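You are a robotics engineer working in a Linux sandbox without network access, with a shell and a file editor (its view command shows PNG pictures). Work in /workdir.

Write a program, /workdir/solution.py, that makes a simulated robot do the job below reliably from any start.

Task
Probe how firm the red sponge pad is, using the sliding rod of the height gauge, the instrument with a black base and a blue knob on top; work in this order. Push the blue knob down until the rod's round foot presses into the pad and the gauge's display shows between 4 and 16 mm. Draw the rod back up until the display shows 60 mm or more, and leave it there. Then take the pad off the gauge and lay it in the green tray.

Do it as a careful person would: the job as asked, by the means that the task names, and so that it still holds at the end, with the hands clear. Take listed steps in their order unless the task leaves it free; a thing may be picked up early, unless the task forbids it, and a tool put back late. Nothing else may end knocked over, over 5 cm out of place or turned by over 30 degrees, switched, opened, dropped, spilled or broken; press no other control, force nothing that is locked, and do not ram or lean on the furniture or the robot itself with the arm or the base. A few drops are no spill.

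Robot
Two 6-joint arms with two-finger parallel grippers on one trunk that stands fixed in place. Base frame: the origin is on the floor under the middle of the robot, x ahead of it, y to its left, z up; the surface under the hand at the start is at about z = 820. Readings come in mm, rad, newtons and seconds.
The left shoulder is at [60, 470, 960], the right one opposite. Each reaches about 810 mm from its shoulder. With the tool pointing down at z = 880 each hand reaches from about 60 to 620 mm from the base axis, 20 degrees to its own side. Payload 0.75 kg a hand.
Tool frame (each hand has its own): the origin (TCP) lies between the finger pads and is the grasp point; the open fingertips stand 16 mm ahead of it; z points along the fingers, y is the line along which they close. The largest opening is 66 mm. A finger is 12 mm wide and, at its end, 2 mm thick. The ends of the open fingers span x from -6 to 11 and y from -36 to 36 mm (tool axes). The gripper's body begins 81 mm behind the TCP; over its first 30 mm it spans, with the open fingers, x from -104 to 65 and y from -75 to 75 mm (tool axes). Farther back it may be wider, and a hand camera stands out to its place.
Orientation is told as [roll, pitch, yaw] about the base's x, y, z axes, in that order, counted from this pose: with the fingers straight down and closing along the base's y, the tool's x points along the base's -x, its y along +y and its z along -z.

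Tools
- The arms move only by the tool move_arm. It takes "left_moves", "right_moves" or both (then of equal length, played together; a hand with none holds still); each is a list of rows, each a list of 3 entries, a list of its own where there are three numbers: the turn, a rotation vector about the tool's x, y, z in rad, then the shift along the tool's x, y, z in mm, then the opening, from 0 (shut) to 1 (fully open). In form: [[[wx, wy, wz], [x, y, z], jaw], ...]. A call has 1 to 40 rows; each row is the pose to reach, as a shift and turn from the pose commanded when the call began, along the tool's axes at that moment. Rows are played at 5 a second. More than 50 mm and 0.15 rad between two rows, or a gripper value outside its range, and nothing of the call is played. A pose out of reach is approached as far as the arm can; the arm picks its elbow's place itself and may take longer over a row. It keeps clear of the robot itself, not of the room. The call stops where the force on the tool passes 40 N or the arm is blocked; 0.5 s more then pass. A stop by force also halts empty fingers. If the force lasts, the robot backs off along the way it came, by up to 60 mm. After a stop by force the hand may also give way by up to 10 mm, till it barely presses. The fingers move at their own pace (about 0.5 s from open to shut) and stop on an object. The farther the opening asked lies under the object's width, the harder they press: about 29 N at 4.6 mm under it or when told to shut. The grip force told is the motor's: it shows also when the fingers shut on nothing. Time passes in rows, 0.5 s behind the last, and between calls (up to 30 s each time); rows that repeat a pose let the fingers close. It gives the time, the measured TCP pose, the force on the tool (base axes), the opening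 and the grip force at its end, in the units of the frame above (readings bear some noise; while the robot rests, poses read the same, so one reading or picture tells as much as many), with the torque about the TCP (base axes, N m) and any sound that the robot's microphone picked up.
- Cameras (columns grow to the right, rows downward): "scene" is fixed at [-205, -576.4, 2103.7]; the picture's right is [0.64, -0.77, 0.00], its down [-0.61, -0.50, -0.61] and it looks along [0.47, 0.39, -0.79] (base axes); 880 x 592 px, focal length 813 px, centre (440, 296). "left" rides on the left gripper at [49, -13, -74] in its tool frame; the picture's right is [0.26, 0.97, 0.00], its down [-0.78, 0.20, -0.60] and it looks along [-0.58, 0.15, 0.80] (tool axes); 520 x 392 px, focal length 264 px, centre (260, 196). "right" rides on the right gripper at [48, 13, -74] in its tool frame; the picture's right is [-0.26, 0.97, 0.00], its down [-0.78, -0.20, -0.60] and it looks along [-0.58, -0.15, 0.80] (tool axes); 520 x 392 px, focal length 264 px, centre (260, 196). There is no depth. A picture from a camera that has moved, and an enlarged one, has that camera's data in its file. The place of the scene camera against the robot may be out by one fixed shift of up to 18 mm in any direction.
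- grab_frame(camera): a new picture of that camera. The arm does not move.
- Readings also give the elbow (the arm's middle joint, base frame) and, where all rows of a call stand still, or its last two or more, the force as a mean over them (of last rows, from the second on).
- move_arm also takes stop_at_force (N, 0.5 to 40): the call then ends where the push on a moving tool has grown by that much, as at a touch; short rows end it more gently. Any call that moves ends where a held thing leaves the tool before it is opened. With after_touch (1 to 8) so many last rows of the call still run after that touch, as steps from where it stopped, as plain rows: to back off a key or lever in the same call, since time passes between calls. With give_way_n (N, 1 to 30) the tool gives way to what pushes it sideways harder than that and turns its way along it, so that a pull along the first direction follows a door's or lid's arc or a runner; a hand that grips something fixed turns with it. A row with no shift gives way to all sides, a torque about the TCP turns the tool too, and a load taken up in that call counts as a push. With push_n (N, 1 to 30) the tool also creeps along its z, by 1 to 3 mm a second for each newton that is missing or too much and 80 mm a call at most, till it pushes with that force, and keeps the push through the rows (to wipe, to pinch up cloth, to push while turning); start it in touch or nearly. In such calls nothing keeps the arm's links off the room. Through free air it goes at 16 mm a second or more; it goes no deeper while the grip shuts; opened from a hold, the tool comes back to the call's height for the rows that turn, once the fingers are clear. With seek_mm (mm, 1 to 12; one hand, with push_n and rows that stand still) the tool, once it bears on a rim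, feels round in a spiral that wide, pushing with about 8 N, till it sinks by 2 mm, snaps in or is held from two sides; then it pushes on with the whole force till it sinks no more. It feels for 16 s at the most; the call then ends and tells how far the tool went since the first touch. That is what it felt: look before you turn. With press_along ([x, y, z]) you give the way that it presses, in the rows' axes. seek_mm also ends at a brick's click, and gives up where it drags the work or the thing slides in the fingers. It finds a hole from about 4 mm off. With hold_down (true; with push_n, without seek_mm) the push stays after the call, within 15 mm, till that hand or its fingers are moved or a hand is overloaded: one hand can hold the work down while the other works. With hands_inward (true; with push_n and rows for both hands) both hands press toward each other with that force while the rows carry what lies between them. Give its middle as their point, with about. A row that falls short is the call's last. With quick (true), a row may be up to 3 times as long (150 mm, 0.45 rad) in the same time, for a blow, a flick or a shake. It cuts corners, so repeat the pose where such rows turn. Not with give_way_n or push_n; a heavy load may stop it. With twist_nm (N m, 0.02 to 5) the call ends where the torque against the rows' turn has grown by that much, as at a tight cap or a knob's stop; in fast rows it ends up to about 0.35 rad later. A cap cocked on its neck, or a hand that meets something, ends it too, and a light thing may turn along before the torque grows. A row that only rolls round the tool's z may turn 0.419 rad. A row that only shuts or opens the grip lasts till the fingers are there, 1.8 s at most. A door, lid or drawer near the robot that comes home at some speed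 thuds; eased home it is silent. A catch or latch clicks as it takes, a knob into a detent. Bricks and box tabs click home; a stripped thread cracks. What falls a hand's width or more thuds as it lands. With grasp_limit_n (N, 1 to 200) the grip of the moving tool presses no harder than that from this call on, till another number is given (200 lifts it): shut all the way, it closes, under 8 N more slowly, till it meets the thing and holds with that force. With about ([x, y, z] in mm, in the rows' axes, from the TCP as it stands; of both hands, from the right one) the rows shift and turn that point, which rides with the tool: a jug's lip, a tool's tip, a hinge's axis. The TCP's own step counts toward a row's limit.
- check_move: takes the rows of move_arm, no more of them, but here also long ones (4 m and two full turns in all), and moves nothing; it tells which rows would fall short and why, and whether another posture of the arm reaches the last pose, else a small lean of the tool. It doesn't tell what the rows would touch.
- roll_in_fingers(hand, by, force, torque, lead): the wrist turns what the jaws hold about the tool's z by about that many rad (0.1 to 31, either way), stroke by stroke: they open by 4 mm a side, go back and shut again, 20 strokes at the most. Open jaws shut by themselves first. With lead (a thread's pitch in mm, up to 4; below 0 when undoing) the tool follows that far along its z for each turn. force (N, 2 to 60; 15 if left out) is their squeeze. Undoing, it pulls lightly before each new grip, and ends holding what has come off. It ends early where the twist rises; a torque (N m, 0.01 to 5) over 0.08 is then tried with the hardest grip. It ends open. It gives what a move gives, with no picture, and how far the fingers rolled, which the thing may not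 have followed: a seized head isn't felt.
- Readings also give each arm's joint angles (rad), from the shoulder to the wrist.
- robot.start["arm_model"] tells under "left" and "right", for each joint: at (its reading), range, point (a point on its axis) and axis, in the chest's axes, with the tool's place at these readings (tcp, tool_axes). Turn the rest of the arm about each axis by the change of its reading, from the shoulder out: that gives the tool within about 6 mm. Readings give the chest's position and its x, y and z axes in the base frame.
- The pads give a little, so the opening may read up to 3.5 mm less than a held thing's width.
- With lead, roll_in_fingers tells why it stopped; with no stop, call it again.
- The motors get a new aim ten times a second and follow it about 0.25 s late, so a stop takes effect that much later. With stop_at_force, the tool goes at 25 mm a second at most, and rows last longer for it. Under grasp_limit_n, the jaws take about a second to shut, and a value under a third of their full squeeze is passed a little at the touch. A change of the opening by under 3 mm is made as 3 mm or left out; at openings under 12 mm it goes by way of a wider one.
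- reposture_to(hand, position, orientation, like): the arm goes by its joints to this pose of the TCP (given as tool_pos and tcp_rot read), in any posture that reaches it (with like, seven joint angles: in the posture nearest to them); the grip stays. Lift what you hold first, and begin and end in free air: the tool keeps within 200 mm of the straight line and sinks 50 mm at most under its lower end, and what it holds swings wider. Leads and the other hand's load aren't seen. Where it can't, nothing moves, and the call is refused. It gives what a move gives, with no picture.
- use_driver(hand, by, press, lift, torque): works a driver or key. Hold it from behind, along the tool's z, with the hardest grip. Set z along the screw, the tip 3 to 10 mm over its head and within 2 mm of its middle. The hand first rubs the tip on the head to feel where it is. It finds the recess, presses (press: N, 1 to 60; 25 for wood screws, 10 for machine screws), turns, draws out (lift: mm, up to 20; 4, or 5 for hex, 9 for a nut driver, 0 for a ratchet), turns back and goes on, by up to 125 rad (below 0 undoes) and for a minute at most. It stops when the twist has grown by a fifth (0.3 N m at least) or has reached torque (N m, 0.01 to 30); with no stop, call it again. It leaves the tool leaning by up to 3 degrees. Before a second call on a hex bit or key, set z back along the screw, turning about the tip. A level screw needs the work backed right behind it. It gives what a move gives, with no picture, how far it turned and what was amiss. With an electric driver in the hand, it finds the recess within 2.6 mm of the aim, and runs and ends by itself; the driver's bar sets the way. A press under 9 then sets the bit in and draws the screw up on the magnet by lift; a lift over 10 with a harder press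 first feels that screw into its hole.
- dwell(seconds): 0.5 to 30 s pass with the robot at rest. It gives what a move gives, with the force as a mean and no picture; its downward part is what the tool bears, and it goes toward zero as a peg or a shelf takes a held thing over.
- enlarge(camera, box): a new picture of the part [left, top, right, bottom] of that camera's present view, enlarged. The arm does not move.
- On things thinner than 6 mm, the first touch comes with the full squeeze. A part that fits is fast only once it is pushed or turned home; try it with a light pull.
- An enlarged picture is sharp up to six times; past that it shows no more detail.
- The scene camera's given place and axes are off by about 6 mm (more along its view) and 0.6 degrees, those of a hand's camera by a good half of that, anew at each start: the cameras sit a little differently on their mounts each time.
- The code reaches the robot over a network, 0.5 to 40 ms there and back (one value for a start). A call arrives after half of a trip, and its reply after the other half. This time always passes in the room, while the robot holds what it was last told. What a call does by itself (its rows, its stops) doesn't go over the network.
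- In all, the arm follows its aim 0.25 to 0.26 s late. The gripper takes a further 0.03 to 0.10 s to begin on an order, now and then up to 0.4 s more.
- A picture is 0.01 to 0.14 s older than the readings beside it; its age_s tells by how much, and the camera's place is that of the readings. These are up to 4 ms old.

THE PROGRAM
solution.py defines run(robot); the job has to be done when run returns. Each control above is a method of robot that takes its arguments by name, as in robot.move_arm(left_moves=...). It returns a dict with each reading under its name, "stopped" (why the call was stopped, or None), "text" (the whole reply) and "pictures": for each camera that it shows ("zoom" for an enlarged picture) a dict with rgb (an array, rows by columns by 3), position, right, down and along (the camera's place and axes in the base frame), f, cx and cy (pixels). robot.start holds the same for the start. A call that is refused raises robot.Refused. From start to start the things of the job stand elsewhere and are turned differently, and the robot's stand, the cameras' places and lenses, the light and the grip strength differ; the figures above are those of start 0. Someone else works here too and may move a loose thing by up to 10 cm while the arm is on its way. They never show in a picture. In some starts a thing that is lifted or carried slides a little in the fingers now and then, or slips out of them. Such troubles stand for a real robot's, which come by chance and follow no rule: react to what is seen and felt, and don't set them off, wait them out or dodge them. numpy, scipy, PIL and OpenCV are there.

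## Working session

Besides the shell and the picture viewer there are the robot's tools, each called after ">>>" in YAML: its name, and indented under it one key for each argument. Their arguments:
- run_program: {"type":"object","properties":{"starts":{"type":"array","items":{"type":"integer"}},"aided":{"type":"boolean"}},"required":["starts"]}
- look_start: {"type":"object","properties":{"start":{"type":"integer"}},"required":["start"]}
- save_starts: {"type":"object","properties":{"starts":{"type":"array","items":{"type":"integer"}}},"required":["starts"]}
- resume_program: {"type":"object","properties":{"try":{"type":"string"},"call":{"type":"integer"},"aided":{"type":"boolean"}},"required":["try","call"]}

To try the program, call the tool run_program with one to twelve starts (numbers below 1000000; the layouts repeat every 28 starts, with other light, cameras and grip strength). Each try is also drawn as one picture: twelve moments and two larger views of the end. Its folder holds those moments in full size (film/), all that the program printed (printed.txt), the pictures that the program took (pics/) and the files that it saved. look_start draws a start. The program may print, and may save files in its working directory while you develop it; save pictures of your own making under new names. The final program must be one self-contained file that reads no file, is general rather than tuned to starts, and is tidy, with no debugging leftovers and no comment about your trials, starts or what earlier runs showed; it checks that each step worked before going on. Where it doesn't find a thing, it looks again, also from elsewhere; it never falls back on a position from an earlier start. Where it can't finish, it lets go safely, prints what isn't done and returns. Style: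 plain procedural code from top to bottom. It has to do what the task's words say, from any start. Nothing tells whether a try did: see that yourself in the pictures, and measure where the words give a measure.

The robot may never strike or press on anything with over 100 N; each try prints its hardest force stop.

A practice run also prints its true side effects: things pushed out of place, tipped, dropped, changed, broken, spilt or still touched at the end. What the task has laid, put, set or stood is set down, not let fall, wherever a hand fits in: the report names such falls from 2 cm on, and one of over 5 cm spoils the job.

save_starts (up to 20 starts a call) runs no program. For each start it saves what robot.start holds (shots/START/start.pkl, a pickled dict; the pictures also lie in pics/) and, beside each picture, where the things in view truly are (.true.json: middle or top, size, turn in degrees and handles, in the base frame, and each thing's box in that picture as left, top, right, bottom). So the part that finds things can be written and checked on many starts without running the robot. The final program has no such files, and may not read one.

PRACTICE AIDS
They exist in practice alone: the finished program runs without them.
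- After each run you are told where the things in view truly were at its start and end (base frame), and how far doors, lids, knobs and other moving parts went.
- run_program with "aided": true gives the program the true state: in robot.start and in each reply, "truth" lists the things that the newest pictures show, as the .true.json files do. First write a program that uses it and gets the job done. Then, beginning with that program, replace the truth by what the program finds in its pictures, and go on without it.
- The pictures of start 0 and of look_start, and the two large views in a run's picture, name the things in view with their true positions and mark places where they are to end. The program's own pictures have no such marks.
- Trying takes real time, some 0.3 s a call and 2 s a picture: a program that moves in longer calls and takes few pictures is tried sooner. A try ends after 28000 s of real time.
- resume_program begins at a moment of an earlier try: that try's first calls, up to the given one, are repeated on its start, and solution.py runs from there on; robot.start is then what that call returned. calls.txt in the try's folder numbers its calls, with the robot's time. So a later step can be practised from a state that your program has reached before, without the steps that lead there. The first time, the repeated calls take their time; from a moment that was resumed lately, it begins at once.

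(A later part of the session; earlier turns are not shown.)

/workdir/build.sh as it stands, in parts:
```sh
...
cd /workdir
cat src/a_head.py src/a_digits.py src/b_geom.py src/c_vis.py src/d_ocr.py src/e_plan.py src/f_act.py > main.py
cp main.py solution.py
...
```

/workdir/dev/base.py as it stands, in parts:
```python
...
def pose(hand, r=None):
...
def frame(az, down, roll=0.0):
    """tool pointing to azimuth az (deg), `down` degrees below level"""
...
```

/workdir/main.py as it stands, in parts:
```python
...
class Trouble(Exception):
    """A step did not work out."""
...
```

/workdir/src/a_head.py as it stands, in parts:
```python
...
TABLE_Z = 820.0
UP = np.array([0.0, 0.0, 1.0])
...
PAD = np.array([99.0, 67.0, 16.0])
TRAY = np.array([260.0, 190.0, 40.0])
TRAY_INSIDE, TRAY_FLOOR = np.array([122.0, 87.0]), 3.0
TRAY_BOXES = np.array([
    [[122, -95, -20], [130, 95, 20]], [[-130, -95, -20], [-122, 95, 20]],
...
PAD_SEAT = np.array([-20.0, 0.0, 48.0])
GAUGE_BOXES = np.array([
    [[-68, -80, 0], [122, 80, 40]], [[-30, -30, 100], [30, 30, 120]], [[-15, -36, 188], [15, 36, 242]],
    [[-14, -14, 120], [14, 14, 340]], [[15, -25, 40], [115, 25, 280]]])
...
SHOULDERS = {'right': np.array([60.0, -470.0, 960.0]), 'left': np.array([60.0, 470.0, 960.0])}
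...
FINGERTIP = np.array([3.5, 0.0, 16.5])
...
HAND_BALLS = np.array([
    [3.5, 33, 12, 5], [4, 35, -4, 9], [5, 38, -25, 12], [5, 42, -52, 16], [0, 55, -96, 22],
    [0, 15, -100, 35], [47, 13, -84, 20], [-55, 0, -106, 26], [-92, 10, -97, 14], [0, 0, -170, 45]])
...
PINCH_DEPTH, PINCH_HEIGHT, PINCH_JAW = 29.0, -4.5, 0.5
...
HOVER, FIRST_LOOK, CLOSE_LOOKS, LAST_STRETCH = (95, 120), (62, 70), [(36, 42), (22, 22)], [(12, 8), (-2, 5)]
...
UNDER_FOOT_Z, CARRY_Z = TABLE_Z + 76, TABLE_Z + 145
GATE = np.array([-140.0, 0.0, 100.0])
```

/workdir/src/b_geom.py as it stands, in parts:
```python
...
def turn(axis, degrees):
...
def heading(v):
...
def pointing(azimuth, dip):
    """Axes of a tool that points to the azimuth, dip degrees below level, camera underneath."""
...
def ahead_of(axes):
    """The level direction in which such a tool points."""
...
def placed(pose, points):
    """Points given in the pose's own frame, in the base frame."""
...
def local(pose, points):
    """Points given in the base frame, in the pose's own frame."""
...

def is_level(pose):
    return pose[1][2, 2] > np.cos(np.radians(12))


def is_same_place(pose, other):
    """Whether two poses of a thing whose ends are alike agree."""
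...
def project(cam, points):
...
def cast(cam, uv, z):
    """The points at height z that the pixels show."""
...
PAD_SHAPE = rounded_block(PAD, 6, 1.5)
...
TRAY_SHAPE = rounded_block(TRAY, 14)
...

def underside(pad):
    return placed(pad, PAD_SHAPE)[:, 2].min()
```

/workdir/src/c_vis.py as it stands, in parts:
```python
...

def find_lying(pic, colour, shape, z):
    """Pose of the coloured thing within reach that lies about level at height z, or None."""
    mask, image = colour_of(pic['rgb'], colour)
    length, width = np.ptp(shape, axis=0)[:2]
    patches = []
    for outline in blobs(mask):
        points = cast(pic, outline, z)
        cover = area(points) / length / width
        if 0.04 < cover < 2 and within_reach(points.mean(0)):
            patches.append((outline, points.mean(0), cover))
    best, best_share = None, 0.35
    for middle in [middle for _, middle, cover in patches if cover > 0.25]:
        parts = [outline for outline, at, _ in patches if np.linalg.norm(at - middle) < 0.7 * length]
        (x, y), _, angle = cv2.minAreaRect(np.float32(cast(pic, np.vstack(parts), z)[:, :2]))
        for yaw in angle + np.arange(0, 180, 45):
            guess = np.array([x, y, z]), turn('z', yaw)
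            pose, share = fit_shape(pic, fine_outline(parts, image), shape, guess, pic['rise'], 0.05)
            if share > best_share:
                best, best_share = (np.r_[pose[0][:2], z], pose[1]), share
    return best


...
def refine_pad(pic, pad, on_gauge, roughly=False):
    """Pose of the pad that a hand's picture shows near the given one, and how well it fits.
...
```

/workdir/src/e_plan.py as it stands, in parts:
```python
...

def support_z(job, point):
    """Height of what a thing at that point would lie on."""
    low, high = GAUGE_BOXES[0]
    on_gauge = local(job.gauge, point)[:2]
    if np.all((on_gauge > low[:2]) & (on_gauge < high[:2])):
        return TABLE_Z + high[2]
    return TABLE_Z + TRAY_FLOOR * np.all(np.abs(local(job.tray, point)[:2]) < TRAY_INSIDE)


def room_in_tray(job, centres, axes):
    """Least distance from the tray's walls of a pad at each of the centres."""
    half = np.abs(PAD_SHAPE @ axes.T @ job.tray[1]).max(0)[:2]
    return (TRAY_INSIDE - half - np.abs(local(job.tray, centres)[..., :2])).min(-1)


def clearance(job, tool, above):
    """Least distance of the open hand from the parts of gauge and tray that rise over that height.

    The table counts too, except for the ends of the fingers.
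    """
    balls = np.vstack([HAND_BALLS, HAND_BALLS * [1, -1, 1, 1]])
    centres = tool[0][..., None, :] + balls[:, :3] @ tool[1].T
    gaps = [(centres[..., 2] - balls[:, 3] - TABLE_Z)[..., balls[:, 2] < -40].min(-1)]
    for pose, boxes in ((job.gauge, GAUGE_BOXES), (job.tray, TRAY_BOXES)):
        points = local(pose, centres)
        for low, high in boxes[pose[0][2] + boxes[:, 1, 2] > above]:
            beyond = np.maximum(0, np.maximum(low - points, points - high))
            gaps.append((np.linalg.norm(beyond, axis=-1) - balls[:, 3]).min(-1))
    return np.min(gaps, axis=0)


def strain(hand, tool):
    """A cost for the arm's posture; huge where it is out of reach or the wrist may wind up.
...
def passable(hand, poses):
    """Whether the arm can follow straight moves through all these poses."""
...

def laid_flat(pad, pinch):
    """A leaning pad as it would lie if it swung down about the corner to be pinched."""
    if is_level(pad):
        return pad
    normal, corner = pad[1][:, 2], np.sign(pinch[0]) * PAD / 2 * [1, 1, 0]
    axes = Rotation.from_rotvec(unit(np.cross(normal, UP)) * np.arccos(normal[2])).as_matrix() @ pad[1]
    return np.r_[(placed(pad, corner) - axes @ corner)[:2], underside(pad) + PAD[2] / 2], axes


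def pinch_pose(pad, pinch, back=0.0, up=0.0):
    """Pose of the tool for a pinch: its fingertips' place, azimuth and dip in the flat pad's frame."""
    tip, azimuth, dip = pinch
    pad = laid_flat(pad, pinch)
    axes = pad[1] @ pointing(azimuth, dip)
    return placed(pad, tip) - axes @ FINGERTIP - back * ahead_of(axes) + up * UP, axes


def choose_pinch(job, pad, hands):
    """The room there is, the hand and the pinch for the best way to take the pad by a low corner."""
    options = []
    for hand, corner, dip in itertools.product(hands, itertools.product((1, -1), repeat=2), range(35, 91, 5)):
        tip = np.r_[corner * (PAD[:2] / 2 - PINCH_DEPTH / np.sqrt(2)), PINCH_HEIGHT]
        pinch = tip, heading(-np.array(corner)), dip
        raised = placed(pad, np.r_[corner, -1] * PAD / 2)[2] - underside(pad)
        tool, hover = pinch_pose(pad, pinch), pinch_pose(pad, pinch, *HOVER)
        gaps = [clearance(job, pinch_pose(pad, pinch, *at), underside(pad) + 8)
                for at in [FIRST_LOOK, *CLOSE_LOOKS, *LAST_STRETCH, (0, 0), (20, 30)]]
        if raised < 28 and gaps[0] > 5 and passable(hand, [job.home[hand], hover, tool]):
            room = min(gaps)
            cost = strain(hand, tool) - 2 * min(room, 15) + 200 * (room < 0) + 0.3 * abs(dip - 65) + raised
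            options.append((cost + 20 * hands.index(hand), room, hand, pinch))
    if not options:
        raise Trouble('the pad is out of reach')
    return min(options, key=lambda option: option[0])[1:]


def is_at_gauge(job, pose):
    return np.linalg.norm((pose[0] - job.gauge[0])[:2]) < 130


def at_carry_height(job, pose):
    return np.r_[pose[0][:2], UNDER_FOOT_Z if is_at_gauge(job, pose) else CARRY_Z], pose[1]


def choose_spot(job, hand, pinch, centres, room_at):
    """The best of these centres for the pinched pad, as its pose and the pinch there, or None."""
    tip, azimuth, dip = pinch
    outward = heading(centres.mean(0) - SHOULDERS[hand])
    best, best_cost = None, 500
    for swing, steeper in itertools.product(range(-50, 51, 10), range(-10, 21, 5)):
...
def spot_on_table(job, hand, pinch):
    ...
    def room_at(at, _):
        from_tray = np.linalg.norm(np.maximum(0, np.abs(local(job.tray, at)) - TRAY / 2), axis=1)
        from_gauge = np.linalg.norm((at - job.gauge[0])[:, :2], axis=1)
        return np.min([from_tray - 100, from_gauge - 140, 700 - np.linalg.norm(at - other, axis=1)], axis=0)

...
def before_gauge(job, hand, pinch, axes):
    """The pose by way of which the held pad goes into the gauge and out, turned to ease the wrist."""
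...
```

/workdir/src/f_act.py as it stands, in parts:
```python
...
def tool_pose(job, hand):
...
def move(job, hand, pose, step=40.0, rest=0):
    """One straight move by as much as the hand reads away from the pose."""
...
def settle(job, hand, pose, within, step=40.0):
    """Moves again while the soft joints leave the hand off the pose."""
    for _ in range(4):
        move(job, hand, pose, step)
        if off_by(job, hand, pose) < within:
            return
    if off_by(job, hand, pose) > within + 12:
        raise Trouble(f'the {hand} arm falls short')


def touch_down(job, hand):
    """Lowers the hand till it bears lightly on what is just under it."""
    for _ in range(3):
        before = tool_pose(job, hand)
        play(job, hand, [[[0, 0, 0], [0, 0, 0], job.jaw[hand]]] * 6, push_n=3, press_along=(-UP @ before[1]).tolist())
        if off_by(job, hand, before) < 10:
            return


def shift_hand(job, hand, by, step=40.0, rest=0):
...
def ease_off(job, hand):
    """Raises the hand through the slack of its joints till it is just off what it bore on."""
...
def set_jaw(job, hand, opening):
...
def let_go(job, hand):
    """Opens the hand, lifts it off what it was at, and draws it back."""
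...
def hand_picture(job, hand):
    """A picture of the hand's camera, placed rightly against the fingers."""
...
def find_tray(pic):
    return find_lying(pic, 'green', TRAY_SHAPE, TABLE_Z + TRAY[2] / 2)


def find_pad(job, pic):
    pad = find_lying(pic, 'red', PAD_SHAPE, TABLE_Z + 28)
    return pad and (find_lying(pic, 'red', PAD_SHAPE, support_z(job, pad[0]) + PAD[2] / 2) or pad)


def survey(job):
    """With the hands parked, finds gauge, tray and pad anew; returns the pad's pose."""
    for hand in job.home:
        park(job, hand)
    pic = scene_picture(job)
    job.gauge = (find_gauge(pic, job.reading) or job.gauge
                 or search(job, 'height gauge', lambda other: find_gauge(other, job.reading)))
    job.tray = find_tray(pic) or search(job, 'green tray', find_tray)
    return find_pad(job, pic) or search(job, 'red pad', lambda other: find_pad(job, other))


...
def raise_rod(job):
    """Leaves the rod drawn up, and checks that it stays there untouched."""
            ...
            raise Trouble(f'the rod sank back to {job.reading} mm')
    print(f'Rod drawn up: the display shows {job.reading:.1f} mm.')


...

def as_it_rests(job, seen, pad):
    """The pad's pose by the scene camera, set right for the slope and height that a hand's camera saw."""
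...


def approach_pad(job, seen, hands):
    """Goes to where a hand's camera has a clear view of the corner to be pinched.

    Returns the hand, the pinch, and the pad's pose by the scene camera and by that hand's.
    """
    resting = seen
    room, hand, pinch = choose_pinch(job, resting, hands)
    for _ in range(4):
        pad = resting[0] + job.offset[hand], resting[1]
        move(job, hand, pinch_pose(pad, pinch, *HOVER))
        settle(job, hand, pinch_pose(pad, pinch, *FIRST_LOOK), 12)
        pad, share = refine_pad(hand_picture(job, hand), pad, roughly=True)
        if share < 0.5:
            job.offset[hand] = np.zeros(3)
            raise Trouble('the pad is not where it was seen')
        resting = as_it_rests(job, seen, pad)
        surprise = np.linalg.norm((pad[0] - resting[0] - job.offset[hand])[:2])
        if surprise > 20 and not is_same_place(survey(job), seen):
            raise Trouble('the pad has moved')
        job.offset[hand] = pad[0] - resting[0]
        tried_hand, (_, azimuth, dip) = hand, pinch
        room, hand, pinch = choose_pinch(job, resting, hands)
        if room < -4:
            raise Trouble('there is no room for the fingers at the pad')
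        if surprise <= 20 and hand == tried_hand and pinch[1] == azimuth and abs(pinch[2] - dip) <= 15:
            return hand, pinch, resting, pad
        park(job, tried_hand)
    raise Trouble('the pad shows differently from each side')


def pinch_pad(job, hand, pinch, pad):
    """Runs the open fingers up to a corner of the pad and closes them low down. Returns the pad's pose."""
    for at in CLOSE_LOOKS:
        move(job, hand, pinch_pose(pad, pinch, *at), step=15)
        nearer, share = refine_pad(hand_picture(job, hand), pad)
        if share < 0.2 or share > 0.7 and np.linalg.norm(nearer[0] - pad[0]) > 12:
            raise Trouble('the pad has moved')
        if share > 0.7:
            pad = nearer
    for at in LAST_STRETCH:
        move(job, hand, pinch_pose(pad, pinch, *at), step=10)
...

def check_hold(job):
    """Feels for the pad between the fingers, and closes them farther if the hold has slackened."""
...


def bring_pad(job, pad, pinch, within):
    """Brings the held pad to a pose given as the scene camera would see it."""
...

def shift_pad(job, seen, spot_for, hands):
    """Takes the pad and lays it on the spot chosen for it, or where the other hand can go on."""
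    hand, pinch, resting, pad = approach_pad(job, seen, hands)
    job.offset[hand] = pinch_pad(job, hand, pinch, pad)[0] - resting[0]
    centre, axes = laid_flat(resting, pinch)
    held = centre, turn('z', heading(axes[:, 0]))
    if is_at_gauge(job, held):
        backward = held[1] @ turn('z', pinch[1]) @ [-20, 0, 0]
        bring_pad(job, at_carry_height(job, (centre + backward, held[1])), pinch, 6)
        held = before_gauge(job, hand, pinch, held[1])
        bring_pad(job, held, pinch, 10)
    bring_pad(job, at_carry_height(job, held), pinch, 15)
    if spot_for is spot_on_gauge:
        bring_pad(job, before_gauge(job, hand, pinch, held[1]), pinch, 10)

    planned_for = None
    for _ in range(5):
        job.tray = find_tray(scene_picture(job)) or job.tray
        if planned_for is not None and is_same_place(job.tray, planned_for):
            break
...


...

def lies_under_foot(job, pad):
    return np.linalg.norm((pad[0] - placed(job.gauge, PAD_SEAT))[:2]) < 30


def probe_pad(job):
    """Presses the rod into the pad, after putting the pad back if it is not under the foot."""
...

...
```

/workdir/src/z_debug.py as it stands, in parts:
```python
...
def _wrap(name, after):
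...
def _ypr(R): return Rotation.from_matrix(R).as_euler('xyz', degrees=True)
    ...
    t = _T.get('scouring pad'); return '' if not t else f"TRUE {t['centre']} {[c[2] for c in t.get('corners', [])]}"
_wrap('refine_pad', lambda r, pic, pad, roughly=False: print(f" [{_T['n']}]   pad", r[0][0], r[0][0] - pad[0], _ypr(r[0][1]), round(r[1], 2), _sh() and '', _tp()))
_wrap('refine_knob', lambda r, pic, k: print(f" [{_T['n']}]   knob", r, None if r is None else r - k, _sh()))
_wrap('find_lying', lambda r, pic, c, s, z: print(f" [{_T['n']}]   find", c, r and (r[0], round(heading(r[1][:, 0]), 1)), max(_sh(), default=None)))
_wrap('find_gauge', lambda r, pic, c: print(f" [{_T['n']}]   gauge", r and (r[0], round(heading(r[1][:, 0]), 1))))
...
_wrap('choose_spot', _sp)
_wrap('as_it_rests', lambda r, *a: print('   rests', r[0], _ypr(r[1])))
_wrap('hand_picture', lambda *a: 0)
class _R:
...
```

```bash
cd /workdir && cat dev/tr.sh dev/t9.py; cat summ.py; ls runs/019*; 
```

```text
#!/bin/sh
# tr.sh RUN FROM TO
awk -v a=$2 -v b=$3 '{ if (match($0,/^ \[[0-9]+\]/)) { n=substr($0,3,RLENGTH-3)+0 } if (n>=a && n<=b) print }' runs/$1/trace.txt | sed 's/np.float64//g; s/array//g; s/  */ /g; s/ j \[.*\] *$//' | cut -c1-${4:-175}
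import sys,pickle,numpy as np,time
sys.path.insert(0,'/workdir')
import main as M
from types import SimpleNamespace as NS
np.set_printoptions(suppress=True,precision=0)
for s in range(28):
    st=pickle.load(open(f'shots/{s}/start.pkl','rb')); pic={**st['pictures']['scene'],'rise':.1}
    job=NS(readings=dict(st),offset={h:np.zeros(3) for h in M.SHOULDERS}); job.home={h:M.tool_pose(job,h) for h in M.SHOULDERS}
    job.gauge=M.find_gauge(pic,68.7); job.tray=M.find_tray(pic); pad=M.find_pad(job,pic)
    t=time.time(); room,hand,pinch=M.choose_pinch(job,pad,['left','right']); t1=time.time()-t
    cur=M.pinch_pose(M.at_carry_height(job,pad),pinch,20,0); tp=M.tool_pose; M.tool_pose=lambda j,h:cur; cur=M.pinch_pose(M.before_gauge(job,hand,pinch,pad[1]),pinch)
    ok=M.passable(hand,[M.pinch_pose(pad,pinch),M.pinch_pose(M.at_carry_height(job,pad),pinch,20,0),cur])
    spot=M.spot_in_tray(job,hand,pinch); tag='tray'
    if spot is None: spot=M.spot_on_table(job,hand,pinch); tag='TABLE'
    M.tool_pose=tp
    o=f"{s} {hand} room {room:.0f} az {M.heading(M.pinch_pose(pad,pinch)[1][:,2]):.0f} dip {pinch[2]} out {ok} {M.heading(cur[1][:,2]):.0f} {tag}"
    if spot: o+=f" {spot[0][0]} dip {spot[1][2]} room {M.room_in_tray(job,*spot[0]):.0f} strain {M.strain(hand,M.pinch_pose(*spot)):.0f}"
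    if spot and tag=='TABLE':
        r,h,p=M.choose_pinch(job,spot[0],['left','right']); cur=M.pinch_pose(M.at_carry_height(job,spot[0]),p); M.tool_pose=lambda j,h:cur
        s2=M.spot_in_tray(job,h,p); M.tool_pose=tp
        o+=f" -> {h} dip {p[2]} room {r:.0f} {s2 and (s2[0][0],s2[1][2])}"
    print(o,f'{t1:.1f}s {time.time()-t-t1:.1f}s')
import pickle,json,numpy as np
def truth(s):
    t={}
    for c in ('left','right','scene'):
        for x in json.load(open(f'shots/{s}/pics/000_{c}.true.json'))['things']:
            if x['name']=='green tray' and 'centre' in x: t['tray body']=x
            else: t[x['name']]=x
    return t
if __name__=='__main__':
  for s in range(40):
    d=pickle.load(open(f'shots/{s}/start.pkl','rb'))
    t=truth(s)
    g=t.get('height gauge');p=t.get('gauge plunger');q=t.get('scouring pad');r=t.get('green tray')
    o=[s]
    if g:o+=['G',g['centre'],g['yaw']]
    if p:o+=['K',p.get('handles'),p['now']]
    if q:
        o+=['P',q['centre']]
        if 'corners' in q:
            c=np.array(q['corners']); e=c[1]-c[0]; e2=c[2]-c[1]
            o+=[round(np.degrees(np.arctan2(e[1],e[0]))),round(np.linalg.norm(e)),round(np.linalg.norm(e2)),q['top_z']]
    if r:o+=['T',r['top'],r['yaw']]
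    o+=['cam',d['pictures']['scene']['position'].round(),d['pictures']['scene']['f'],d['right_tool_pos'],d['chest position'], [k for k in t if k not in ('height gauge','gauge plunger','scouring pad','green tray','tray body')]]
    print(*o)
runs/019_start0:
calls.txt
film
film.png
log.pkl
pics
printed.txt
solution.py
trace.txt

runs/019_start11:
calls.txt
film
film.png
log.pkl
pics
printed.txt
solution.py
trace.txt

runs/019_start13:
calls.txt
film
film.png
log.pkl
pics
printed.txt
solution.py
trace.txt

runs/019_start17:
calls.txt
film
film.png
log.pkl
pics
printed.txt
solution.py
trace.txt

runs/019_start2:
calls.txt
film
film.png
log.pkl
pics
printed.txt
solution.py
trace.txt

runs/019_start20:
calls.txt
film
film.png
log.pkl
pics
printed.txt
solution.py
trace.txt

runs/019_start25:
calls.txt
film
film.png
log.pkl
pics
printed.txt
solution.py
trace.txt

runs/019_start27:
calls.txt
film
film.png
log.pkl
pics
printed.txt
solution.py
trace.txt

runs/019_start5:
calls.txt
film
film.png
log.pkl
pics
printed.txt
solution.py
trace.txt

runs/019_start8:
calls.txt
film
film.png
log.pkl
pics
printed.txt
solution.py
trace.txt
```

```bash
cd /workdir && for r in runs/019*; do echo "== $r"; cut -c1-260 $r/printed.txt; done
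```

```text
== runs/019_start0
SWING 0.12 TRUE [393.0, -268.0, 947.0] [954.0, 925.0, 940.0, 963.0]
The pad lies in the tray.
OK 0 [44] TRUE [396.0, 19.0, 832.0] [831.0, 833.0, 833.0, 833.0]
DROP base slow [68] TRUE [412.0, -218.0, 828.0] [829.0, 829.0, 829.0, 827.0]
The pad lies in the tray.
OK 0 [104] TRUE [393.0, -29.0, 832.0] [831.0, 833.0, 833.0, 833.0]
DROP base slow [128] TRUE [373.0, -287.0, 828.0] [827.0, 827.0, 827.0, 829.0]
The pad lies in the tray.
OK 0 [166] TRUE [398.0, 21.0, 832.0] [833.0, 831.0, 831.0, 831.0]
DROP end slow [191] TRUE [322.0, 144.0, 849.0] [866.0, 831.0, 831.0, 866.0]
T: the pad has moved [197]
T: the pad has moved [203]
T: the pad has moved [214]
T: the pad is not in the fingers [236]
FAIL TRUE [322.0, 144.0, 849.0] [866.0, 831.0, 831.0, 866.0]

== runs/019_start11
SWING 0.06 TRUE [383.0, -214.0, 940.0] [949.0, 919.0, 936.0, 954.0]
The pad lies in the tray.
OK 0 [45] TRUE [396.0, 128.0, 832.0] [831.0, 833.0, 833.0, 833.0]
DROP end slow [69] TRUE [398.0, 31.0, 832.0] [831.0, 831.0, 831.0, 833.0]
The pad lies in the tray.
OK 0 [103] TRUE [387.0, 140.0, 832.0] [833.0, 831.0, 831.0, 831.0]
DROP side  [124] TRUE [314.0, 75.0, 853.0] [836.0, 847.0, 871.0, 863.0]
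T: there is no room for the fingers at the pad [128]
T: there is no room for the fingers at the pad [136]
T: there is no room for the fingers at the pad [144]
T: there is no room for the fingers at the pad [152]
FAIL TRUE [314.0, 75.0, 853.0] [836.0, 847.0, 871.0, 863.0]

== runs/019_start13
SWING 0.06 TRUE [380.0, -230.0, 917.0] [933.0, 900.0, 900.0, 934.0]
T: the pad is not in the fingers [25]
The pad lies in the tray.
OK 1 [100] TRUE [286.0, 159.0, 832.0] [833.0, 833.0, 833.0, 831.0]
DROP base  [126] TRUE [409.0, -168.0, 828.0] [827.0, 827.0, 827.0, 829.0]
The pad lies in the tray.
OK 0 [160] TRUE [370.0, 160.0, 832.0] [831.0, 831.0, 831.0, 833.0]
DROP base  [181] TRUE [382.0, -210.0, 828.0] [827.0, 829.0, 829.0, 829.0]
The pad lies in the tray.
OK 0 [218] TRUE [284.0, 171.0, 832.0] [831.0, 833.0, 833.0, 833.0]
DROP base slow [242] TRUE [424.0, -185.0, 847.0] [863.0, 843.0, 832.0, 849.0]
The pad lies in the tray.
OK 0 [283] TRUE [301.0, 168.0, 832.0] [831.0, 833.0, 833.0, 833.0]

== runs/019_start17
SWING 0.06 TRUE [442.0, -255.0, 954.0] [948.0, 952.0, 951.0, 960.0]
The pad lies in the tray.
OK 0 [50] TRUE [452.0, 123.0, 832.0] [831.0, 833.0, 833.0, 833.0]
DROP end  [72] TRUE [150.0, -252.0, 8.0] [9.0, 9.0, 9.0, 7.0]
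T: the red pad is not to be seen [91]
T: the red pad is not to be seen [110]
T: the red pad is not to be seen [129]
T: the red pad is not to be seen [148]
FAIL TRUE [150.0, -252.0, 8.0] [9.0, 9.0, 9.0, 7.0]

== runs/019_start2
SWING 0.09 TRUE [386.0, -207.0, 953.0] [956.0, 950.0, 952.0, 949.0]
The pad lies in the tray.
OK 0 [46] TRUE [321.0, 164.0, 832.0] [831.0, 833.0, 833.0, 833.0]
DROP base  [68] TRUE [434.0, -152.0, 848.0] [866.0, 831.0, 831.0, 864.0]
T: the pad is not in the fingers [86]
T: the pad is not where it was seen [94]
T: the pad is not where it was seen [102]
T: the pad is not where it was seen [110]
FAIL TRUE [430.0, -159.0, 854.0] [874.0, 835.0, 835.0, 874.0]

== runs/019_start20
SWING 0.06 TRUE [371.0, -242.0, 911.0] [929.0, 896.0, 898.0, 930.0]
The pad lies in the tray.
OK 0 [44] TRUE [278.0, 12.0, 832.0] [833.0, 831.0, 831.0, 831.0]
scatter: the pad is not in the fingers
The pad lies in the tray.
OK 0 [101] TRUE [313.0, 47.0, 832.0] [833.0, 831.0, 831.0, 831.0]
DROP side slow [126] TRUE [361.0, 8.0, 850.0] [867.0, 846.0, 836.0, 854.0]
T: the pad is not in the fingers [143]
The pad lies in the tray.
OK 1 [187] TRUE [326.0, 26.0, 832.0] [833.0, 833.0, 833.0, 831.0]
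DROP base  [208] TRUE [439.0, -152.0, 848.0] [864.0, 832.0, 832.0, 864.0]
T: the pad shows differently from each side [225]
T: the pad shows differently from each side [242]
T: the pad shows differently from each side [259]
T: the pad shows differently from each side [276]
FAIL TRUE [439.0, -152.0, 848.0] [864.0, 832.0, 832.0, 864.0]

== runs/019_start25
SWING 0.15 TRUE [387.0, -250.0, 955.0] [956.0, 941.0, 950.0, 966.0]
The pad lies in the tray.
OK 0 [54] TRUE [364.0, 128.0, 832.0] [831.0, 833.0, 833.0, 833.0]
scatter: the pad has moved
T: the pad has moved [89]
T: the pad has moved [101]
T: the pad has moved [123]
T: the pad shows differently from each side [148]
FAIL TRUE [364.0, 128.0, 832.0] [831.0, 833.0, 833.0, 833.0]

== runs/019_start27
SWING 0.06 TRUE [439.0, -204.0, 949.0] [955.0, 942.0, 949.0, 949.0]
The pad lies in the tray.
OK 0 [44] TRUE [400.0, 83.0, 832.0] [831.0, 833.0, 833.0, 833.0]
DROP base slow [68] TRUE [433.0, -291.0, 828.0] [829.0, 827.0, 827.0, 827.0]
The pad lies in the tray.
OK 0 [107] TRUE [415.0, 25.0, 832.0] [831.0, 831.0, 831.0, 833.0]
scatter: the pad has moved
The pad lies in the tray.
OK 0 [154] TRUE [420.0, 30.0, 832.0] [831.0, 831.0, 831.0, 833.0]
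DROP end slow [178] TRUE [404.0, -49.0, 860.0] [884.0, 836.0, 836.0, 884.0]
T: there is no room for the fingers at the pad [182]
T: there is no room for the fingers at the pad [190]
T: there is no room for the fingers at the pad [197]
T: there is no room for the fingers at the pad [206]
FAIL TRUE [404.0, -49.0, 860.0] [884.0, 836.0, 836.0, 884.0]

== runs/019_start5
SWING 0.15 TRUE [386.0, -203.0, 949.0] [950.0, 933.0, 942.0, 962.0]
The pad lies in the tray.
OK 0 [50] TRUE [330.0, 153.0, 832.0] [831.0, 833.0, 833.0, 833.0]
DROP side  [76] TRUE [411.0, 69.0, 832.0] [831.0, 833.0, 833.0, 833.0]
The pad lies in the tray.
OK 0 [110] TRUE [399.0, 92.0, 832.0] [831.0, 833.0, 833.0, 833.0]
DROP end  [131] TRUE [459.0, -5.0, 868.0] [869.0, 868.0, 869.0, 867.0]
T: the pad is not in the fingers [148]
T: the pad is not in the fingers [171]
T: the pad is not in the fingers [193]
The pad lies in the tray.
OK 3 [234] TRUE [411.0, 79.0, 832.0] [831.0, 833.0, 833.0, 833.0]
DROP base slow [261] TRUE [372.0, -200.0, 828.0] [827.0, 827.0, 827.0, 829.0]
The pad lies in the tray.
OK 0 [296] TRUE [407.0, 90.0, 832.0] [833.0, 831.0, 831.0, 831.0]

== runs/019_start8
SWING 0.06 TRUE [437.0, -205.0, 950.0] [953.0, 943.0, 952.0, 948.0]
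The pad lies in the tray.
OK 0 [47] TRUE [377.0, 61.0, 832.0] [831.0, 833.0, 833.0, 833.0]
scatter: the pad has moved
The pad lies in the tray.
OK 0 [95] TRUE [411.0, 22.0, 832.0] [831.0, 833.0, 833.0, 833.0]
scatter: the pad has moved
The pad lies in the tray.
OK 0 [146] TRUE [408.0, 14.0, 832.0] [831.0, 833.0, 833.0, 833.0]
scatter: the pad has moved
The pad lies in the tray.
OK 0 [192] TRUE [400.0, 5.0, 832.0] [831.0, 833.0, 833.0, 833.0]
```

View /workdir/start0/pics/000_scene.png

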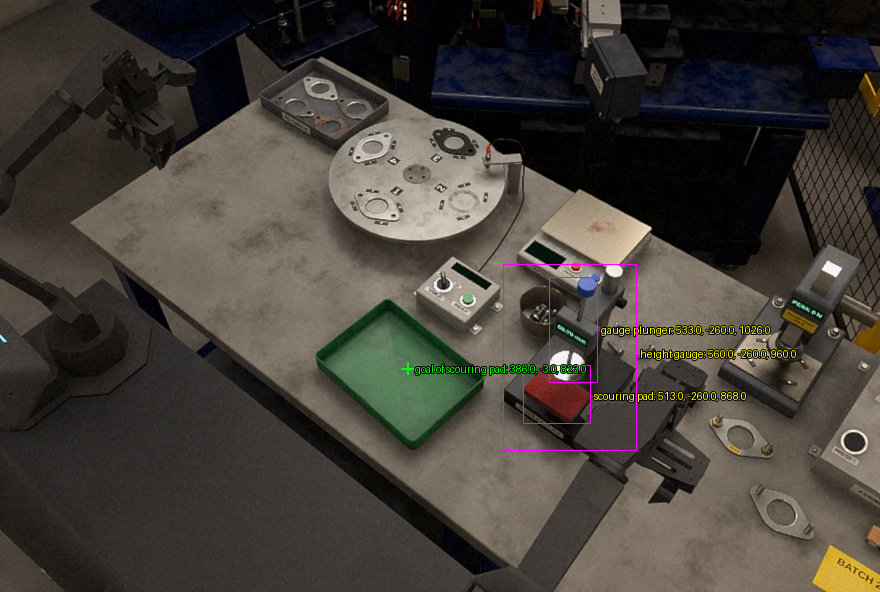

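```bash
cd /workdir && cp -r src src_bak_019 && python3 - <<'EOF'
import re
def sub(path, old, new, count=1):
    s = open(path).read()
    assert s.count(old) >= 1, (path, old)
    open(path, 'w').write(s.replace(old, new, count))
def cut(path, start, end, new=''):
    s = open(path).read()
    a = s.index(start); b = s.index(end, a) if end else len(s)
    open(path, 'w').write(s[:a] + new + s[b:])

# geometry
cut('src/b_geom.py', "\n\n\ndef underside(pad):", None, '')
s = open('src/b_geom.py').read().rstrip('\n') + '\n\n'; open('src/b_geom.py', 'w').write(s)
sub('src/b_geom.py', "def is_level(pose):", '''def outside_box(pose, box, points):
    """Level distance of the points from a box in that pose; below 0 inside it."""
    at = local(pose, points)
    beyond = np.maximum(box[0] - at, at - box[1])[..., :2]
    return np.linalg.norm(np.maximum(beyond, 0), axis=-1) + np.minimum(beyond.max(-1), 0)


def is_level(pose):''')

# vision
sub('src/c_vis.py', "def find_lying(pic, colour, shape, z):", "def find_lying(pic, colour, shape, z, least_share):")
sub('src/c_vis.py', "best, best_share = None, 0.35", "best, best_share = None, least_share")

# planning
cut('src/e_plan.py', "def support_z(job, point):", "def room_in_tray", '''def is_on_gauge(job, point):
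    return outside_box(job.gauge, GAUGE_BOXES[0], point) < 0


def support_z(job, point):
    """Height of what a thing at that point would lie on."""
    if is_on_gauge(job, point):
        return TABLE_Z + EDGE_HEIGHT
    return TABLE_Z + TRAY_FLOOR * np.all(np.abs(local(job.tray, point)[:2]) < TRAY_INSIDE)


''')
sub('src/e_plan.py', '''def clearance(job, tool, above):
    """Least distance of the open hand from the parts of gauge and tray that rise over that height.''',
'''def clearance(job, tool, above, jaw=1.0):
    """Least distance of the hand from the parts of gauge and tray that rise over that height.''')
sub('src/e_plan.py', '''    balls = np.vstack([HAND_BALLS, HAND_BALLS * [1, -1, 1, 1]])
''', '''    balls = HAND_BALLS - np.outer(HAND_BALLS[:, 2] > -60, [0, 33 * (1 - jaw), 0, 0])
    balls = np.vstack([balls, balls * [1, -1, 1, 1]])
''')
cut('src/e_plan.py', "def laid_flat(pad, pinch):", "def is_at_gauge", '''def pinch_pose(pad, pinch, back=0.0, up=0.0):
    """Pose of the tool for a pinch, which is its fingertips' place, azimuth and dip in the pad's frame."""
    tip, azimuth, dip = pinch
    axes = pad[1] @ pointing(azimuth, dip)
    return placed(pad, tip) - axes @ FINGERTIP - back * ahead_of(axes) + up * UP, axes


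def choose_pinch(job, pad, hands):
    """The hand and the pinch for the best way to take the pad by a corner, or None if there is no room."""
    options = []
    for hand, corner, dip in itertools.product(hands, itertools.product((1, -1), repeat=2), range(35, 91, 5)):
        tip = np.r_[corner * (PAD[:2] / 2 - PINCH_DEPTH / np.sqrt(2)), PINCH_HEIGHT]
        pinch = tip, heading(-np.array(corner)), dip
        tool, hover = pinch_pose(pad, pinch), pinch_pose(pad, pinch, *HOVER)
        gaps = [clearance(job, pinch_pose(pad, pinch, *at), pad[0][2])
                for at in [FIRST_LOOK, *CLOSE_LOOKS, *LAST_STRETCH, (0, 0), (20, 30)]]
        if gaps[0] > 5 and min(gaps) > -4 and passable(hand, [job.home[hand], hover, tool]):
            cost = strain(hand, tool) - 2 * min(*gaps, 15) + 200 * (min(gaps) < 0) + 0.3 * abs(dip - 65)
            options.append((cost + 20 * hands.index(hand), (hand, pinch)))
    return cheapest(options)


def choose_sweep(job, centre):
    """How to push a pad from the edge that it leans on to open ground, or None.

    Returns the hand, the place where its fingertips come down behind the pad, with the way
    to push as that place's x, and the hand's attitude there, told like a pinch.
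    """
    def open_ground(points):
        return np.min([np.abs(outside_box(job.tray, TRAY_OUTSIDE, points) + 4),
                       outside_box(job.gauge, GAUGE_BOXES[0], points),
                       points[:, 0] - placed(job.tray, TRAY_SHAPE)[:, 0].min() + 20], axis=0)

    way = max(range(0, 360, 10),
              key=lambda angle: open_ground(centre + np.outer([15, 30, 45, 60], turn('z', angle)[:, 0])).sum())
    options = []
    for hand, veer, behind, swing, dip in itertools.product(
            SHOULDERS, range(-40, 41, 20), (55, 65, 75), range(-60, 61, 20), range(40, 91, 10)):
        axes = turn('z', way + veer)
        first = centre - behind * axes[:, 0]
        first[2] = support_z(job, first)
        attitude = np.zeros(3), heading(centre - SHOULDERS[hand]) + swing - way - veer, dip
        tools = [pinch_pose((first, axes), attitude, *at) for at in [*SWEEP_APPROACH, (0, 0)]]
        tools.append(pinch_pose((np.r_[first[:2], SWEEP_Z] + SWEEP_LENGTH * axes[:, 0], axes), attitude))
        gap = min(clearance(job, tool, max(first[2] + 8, tool[0][2] - 20), SWEEP_JAW) for tool in tools)
        if gap > 6 and first[0] < job.gauge[0][0] - 10:
            cost = strain(hand, tools[-2]) - 2 * min(gap, 25) + 0.3 * (abs(dip - 75) + abs(veer) + abs(behind - 65))
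            options.append((cost + 20 * (not job.offset[hand].any()), hand, (first, axes), attitude, tools))
    options.sort(key=lambda option: option[0])
    return next((option[1:4] for option in options if passable(option[1], [job.home[option[1]], *option[4]])), None)


''')
sub('src/e_plan.py', "def pinch_pose(pad, pinch,", '''def cheapest(options):
    """Of pairs of a cost and a choice, the choice that costs least, or None."""
    return min(options, key=lambda option: option[0], default=(0, None))[1]


def pinch_pose(pad, pinch,''')
sub('src/e_plan.py', "from_tray = np.linalg.norm(np.maximum(0, np.abs(local(job.tray, at)) - TRAY / 2), axis=1)", "from_tray = outside_box(job.tray, TRAY_OUTSIDE, at)")

# constants
sub('src/a_head.py', "TRAY_BOXES = np.array([", "TRAY_OUTSIDE = np.array([-TRAY / 2, TRAY / 2])\nTRAY_BOXES = np.array([")
sub('src/a_head.py', "GATE = np.array([-140.0, 0.0, 100.0])\n", '''GATE = np.array([-140.0, 0.0, 100.0])
# A pad that leans on the tray's rim or the gauge's base is swept off, just above these equally high edges.
EDGE_HEIGHT = 40.0
SWEEP_Z, SWEEP_LENGTH, SWEEP_JAW = TABLE_Z + EDGE_HEIGHT + 7, 100, 0.3
SWEEP_APPROACH = [(70, 100), (12, 45), (0, 12)]
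''')

# acting
sub('src/f_act.py', "TRAY_SHAPE, TABLE_Z + TRAY[2] / 2)", "TRAY_SHAPE, TABLE_Z + TRAY[2] / 2, 0.35)")
cut('src/f_act.py', "def find_pad(job, pic):", "def survey", '''def find_pad(job, pic):
    pad = find_lying(pic, 'red', PAD_SHAPE, TABLE_Z + 28, 0.2)
    return pad and (find_lying(pic, 'red', PAD_SHAPE, support_z(job, pad[0]) + PAD[2] / 2, 0.2) or pad)


''')
cut('src/f_act.py', "def as_it_rests(job, seen, pad):", "def check_hold", '''def approach_pad(job, seen, hands):
    """Goes to where a hand's camera has a clear view of the corner to be pinched.

    Returns the hand, the pinch and the pad's pose by that camera, or None if the pad lies badly for it.
    """
    for _ in range(3):
        choice = choose_pinch(job, seen, hands)
        if choice is None:
            return None
        hand, pinch = choice
        expected = seen[0] + job.offset[hand], seen[1]
        move(job, hand, pinch_pose(expected, pinch, *HOVER))
        settle(job, hand, pinch_pose(expected, pinch, *FIRST_LOOK), 12)
        pad, share = refine_pad(hand_picture(job, hand), expected, is_on_gauge(job, seen[0]), roughly=True)
        lies_flat = share > 0.5 and is_level(pad) and abs(pad[0][2] - seen[0][2]) < 25
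        if lies_flat and np.linalg.norm((pad[0] - expected[0])[:2]) < 20:
            return hand, pinch, pad
        if not is_same_place(survey(job), seen):
            raise Trouble('the pad has moved')
        if not lies_flat:
            return None
        job.offset[hand] = pad[0] - seen[0]
    raise Trouble('the pad is not where it was seen')


def sweep_off(job, seen):
    """Pushes the pad off the edge that it leans on, after feeling for the height of the ground."""
    scene = job.robot.start['pictures']['scene']
    choice = choose_sweep(job, cast(scene, project(scene, seen[0]), TABLE_Z + 28))
    if choice is None or lies_under_foot(job, seen):
        raise Trouble('the fingers can not get at the pad')
    print('The pad does not lie free and flat; pushing it clear.')
    hand, (first, axes), attitude = choice
    job.jaw[hand], job.laid = SWEEP_JAW, False
    for at in SWEEP_APPROACH:
        tool = pinch_pose((first + job.offset[hand], axes), attitude, *at)
        settle(job, hand, tool, 10, step=at[1] / 4 + 10)
    touch_down(job, hand)
    start = tool_pose(job, hand)[0] + (SWEEP_Z - first[2]) * UP
    ease_off(job, hand)
    settle(job, hand, (start, tool[1]), 3, step=15)
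    for along in range(20, SWEEP_LENGTH + 1, 20):
        move(job, hand, (start + along * axes[:, 0], tool[1]), step=10)
    shift_hand(job, hand, 40 * UP)
    let_go(job, hand)


def pinch_pad(job, hand, pinch, pad, on_gauge):
    """Runs the open fingers up to a corner of the pad and closes them low down. Returns the pad's pose."""
    for at in CLOSE_LOOKS:
        move(job, hand, pinch_pose(pad, pinch, *at), step=15)
        nearer, share = refine_pad(hand_picture(job, hand), pad, on_gauge)
        if share < 0.2 or share > 0.7 and np.linalg.norm(nearer[0] - pad[0]) > 12:
            raise Trouble('the pad has moved')
        if share > 0.7:
            pad = nearer
    for at in LAST_STRETCH:
        move(job, hand, pinch_pose(pad, pinch, *at), step=10)
    touch_down(job, hand)
    for opening in ((1 + PINCH_JAW) / 2, PINCH_JAW):
        set_jaw(job, hand, opening)
    job.holder, job.laid = hand, False
    check_hold(job)
    return pad


''')
cut('src/f_act.py', "def shift_pad(job, seen, spot_for, hands):", "    planned_for = None", '''def shift_pad(job, seen, spot_for, hands):
    """Takes the pad and lays it on the spot chosen for it, or where the other hand can go on."""
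    view = approach_pad(job, seen, hands)
    if view is None:
        sweep_off(job, seen)
        return
    hand, pinch, pad = view
    job.offset[hand] = pinch_pad(job, hand, pinch, pad, is_on_gauge(job, seen[0]))[0] - seen[0]
    held = seen
    if is_at_gauge(job, held):
        backward = held[1] @ turn('z', pinch[1]) @ [-20, 0, 0]
        bring_pad(job, at_carry_height(job, (held[0] + backward, held[1])), pinch, 6)
        held = before_gauge(job, hand, pinch, held[1])
        bring_pad(job, held, pinch, 10)
    bring_pad(job, at_carry_height(job, held), pinch, 15)
    if spot_for is spot_on_gauge:
        bring_pad(job, before_gauge(job, hand, pinch, held[1]), pinch, 10)

''')
cut('src/f_act.py', "def lies_under_foot(job, pad):", "def probe_pad", '')
sub('src/e_plan.py', "def support_z(job, point):", '''def lies_under_foot(job, pad):
    return np.linalg.norm((pad[0] - placed(job.gauge, PAD_SEAT))[:2]) < 30


def support_z(job, point):''')
sub('src/f_act.py', "print(f'Rod drawn up: the display shows {job.reading:.1f} mm.')", "print(f'The rod is up: the display shows {job.reading:.1f} mm.')")
sub('src/f_act.py', "    for _ in range(3):\n        pad = survey(job)\n        if job.laid", "    for _ in range(4):\n        pad = survey(job)\n        if job.laid")

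# debug wrappers
sub('src/z_debug.py', "lambda r, pic, pad, roughly=False:", "lambda r, pic, pad, on_gauge, roughly=False:")
sub('src/z_debug.py', "lambda r, pic, c, s, z:", "lambda r, pic, c, s, z, least:")
sub('src/z_debug.py', "_wrap('as_it_rests', lambda r, *a: print('   rests', r[0], _ypr(r[1])))\n", "_wrap('choose_sweep', lambda r, job, c: print('   sweep', c, r and (r[0], r[1][0], round(heading(r[1][1][:, 0])), r[2])))\n")
EOF
./build.sh && sed -n 1,60p src/e_plan.py | head -30; cat > /tmp/edit.py <<'EOF'
def sub(path, old, new, count=1):
    s = open(path).read()
    assert s.count(old) >= 1, (path, old)
    open(path, 'w').write(s.replace(old, new, count))
def cut(path, start, end, new=''):
    s = open(path).read()
    a = s.index(start); b = s.index(end, a) if end else len(s)
    open(path, 'w').write(s[:a] + new + s[b:])
EOF
cp /tmp/edit.py dev/edit.py; grep -n "^ \[.*find red\|TRUE" runs/019_start0/trace.txt | tail -12 | cut -c1-200
```

```text
# ---------------------------------------------------------------- choosing where the hand goes

def is_on_gauge(job, point):
    return outside_box(job.gauge, GAUGE_BOXES[0], point) < 0


def lies_under_foot(job, pad):
    return np.linalg.norm((pad[0] - placed(job.gauge, PAD_SEAT))[:2]) < 30


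def support_z(job, point):
    """Height of what a thing at that point would lie on."""
    if is_on_gauge(job, point):
        return TABLE_Z + EDGE_HEIGHT
    return TABLE_Z + TRAY_FLOOR * np.all(np.abs(local(job.tray, point)[:2]) < TRAY_INSIDE)


def room_in_tray(job, centres, axes):
    """Least distance from the tray's walls of a pad at each of the centres."""
    half = np.abs(PAD_SHAPE @ axes.T @ job.tray[1]).max(0)[:2]
    return (TRAY_INSIDE - half - np.abs(local(job.tray, centres)[..., :2])).min(-1)


def clearance(job, tool, above, jaw=1.0):
    """Least distance of the hand from the parts of gauge and tray that rise over that height.

    The table counts too, except for the ends of the fingers.
    """
    balls = HAND_BALLS - np.outer(HAND_BALLS[:, 2] > -60, [0, 33 * (1 - jaw), 0, 0])
332: [214]   find red (array([316. , 154.6, 828. ]), np.float64(159.0)) 0.36
336: [215]   find red (array([308.9, 142.5, 848. ]), np.float64(157.7)) 0.42
337: [215]   find red None 0.35
341: [218]   pad [361.4 140.  815.5] [ 19.  -14.2  20.5] [-23.6  42.8 110.1] 0.72  TRUE [322.0, 144.0, 849.0] [866.0, 831.0, 831.0, 866.0]
346: [220]   find red (array([309.1, 142.4, 848. ]), np.float64(157.8)) 0.41
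347: [220]   find red None 0.34
351: [223]   pad [291.4 148.1 878.8] [-9.9 16.3 12. ] [ -9.9  50.2 108.7] 0.7  TRUE [322.0, 144.0, 849.0] [866.0, 831.0, 831.0, 866.0]
355: [225]   pad [293.5 150.8 880.9] [2.1 2.7 2.1] [ -3.7  47.9 113.3] 0.7  TRUE [322.0, 144.0, 849.0] [866.0, 831.0, 831.0, 866.0]
357: [227]   pad [297.9 149.9 877.2] [ 6.4  1.8 -1.6] [ -4.1  48.3 113.4] 0.63  TRUE [322.0, 144.0, 849.0] [866.0, 831.0, 831.0, 866.0]
366: [234]   hold left offset [-10.4  15.5  13.3] TRUE [322.0, 144.0, 849.0] [866.0, 831.0, 831.0, 866.0]
369: [236]   hold None offset None TRUE [322.0, 144.0, 849.0] [866.0, 831.0, 831.0, 866.0]
376:FAIL TRUE [322.0, 144.0, 849.0] [866.0, 831.0, 831.0, 866.0]
```

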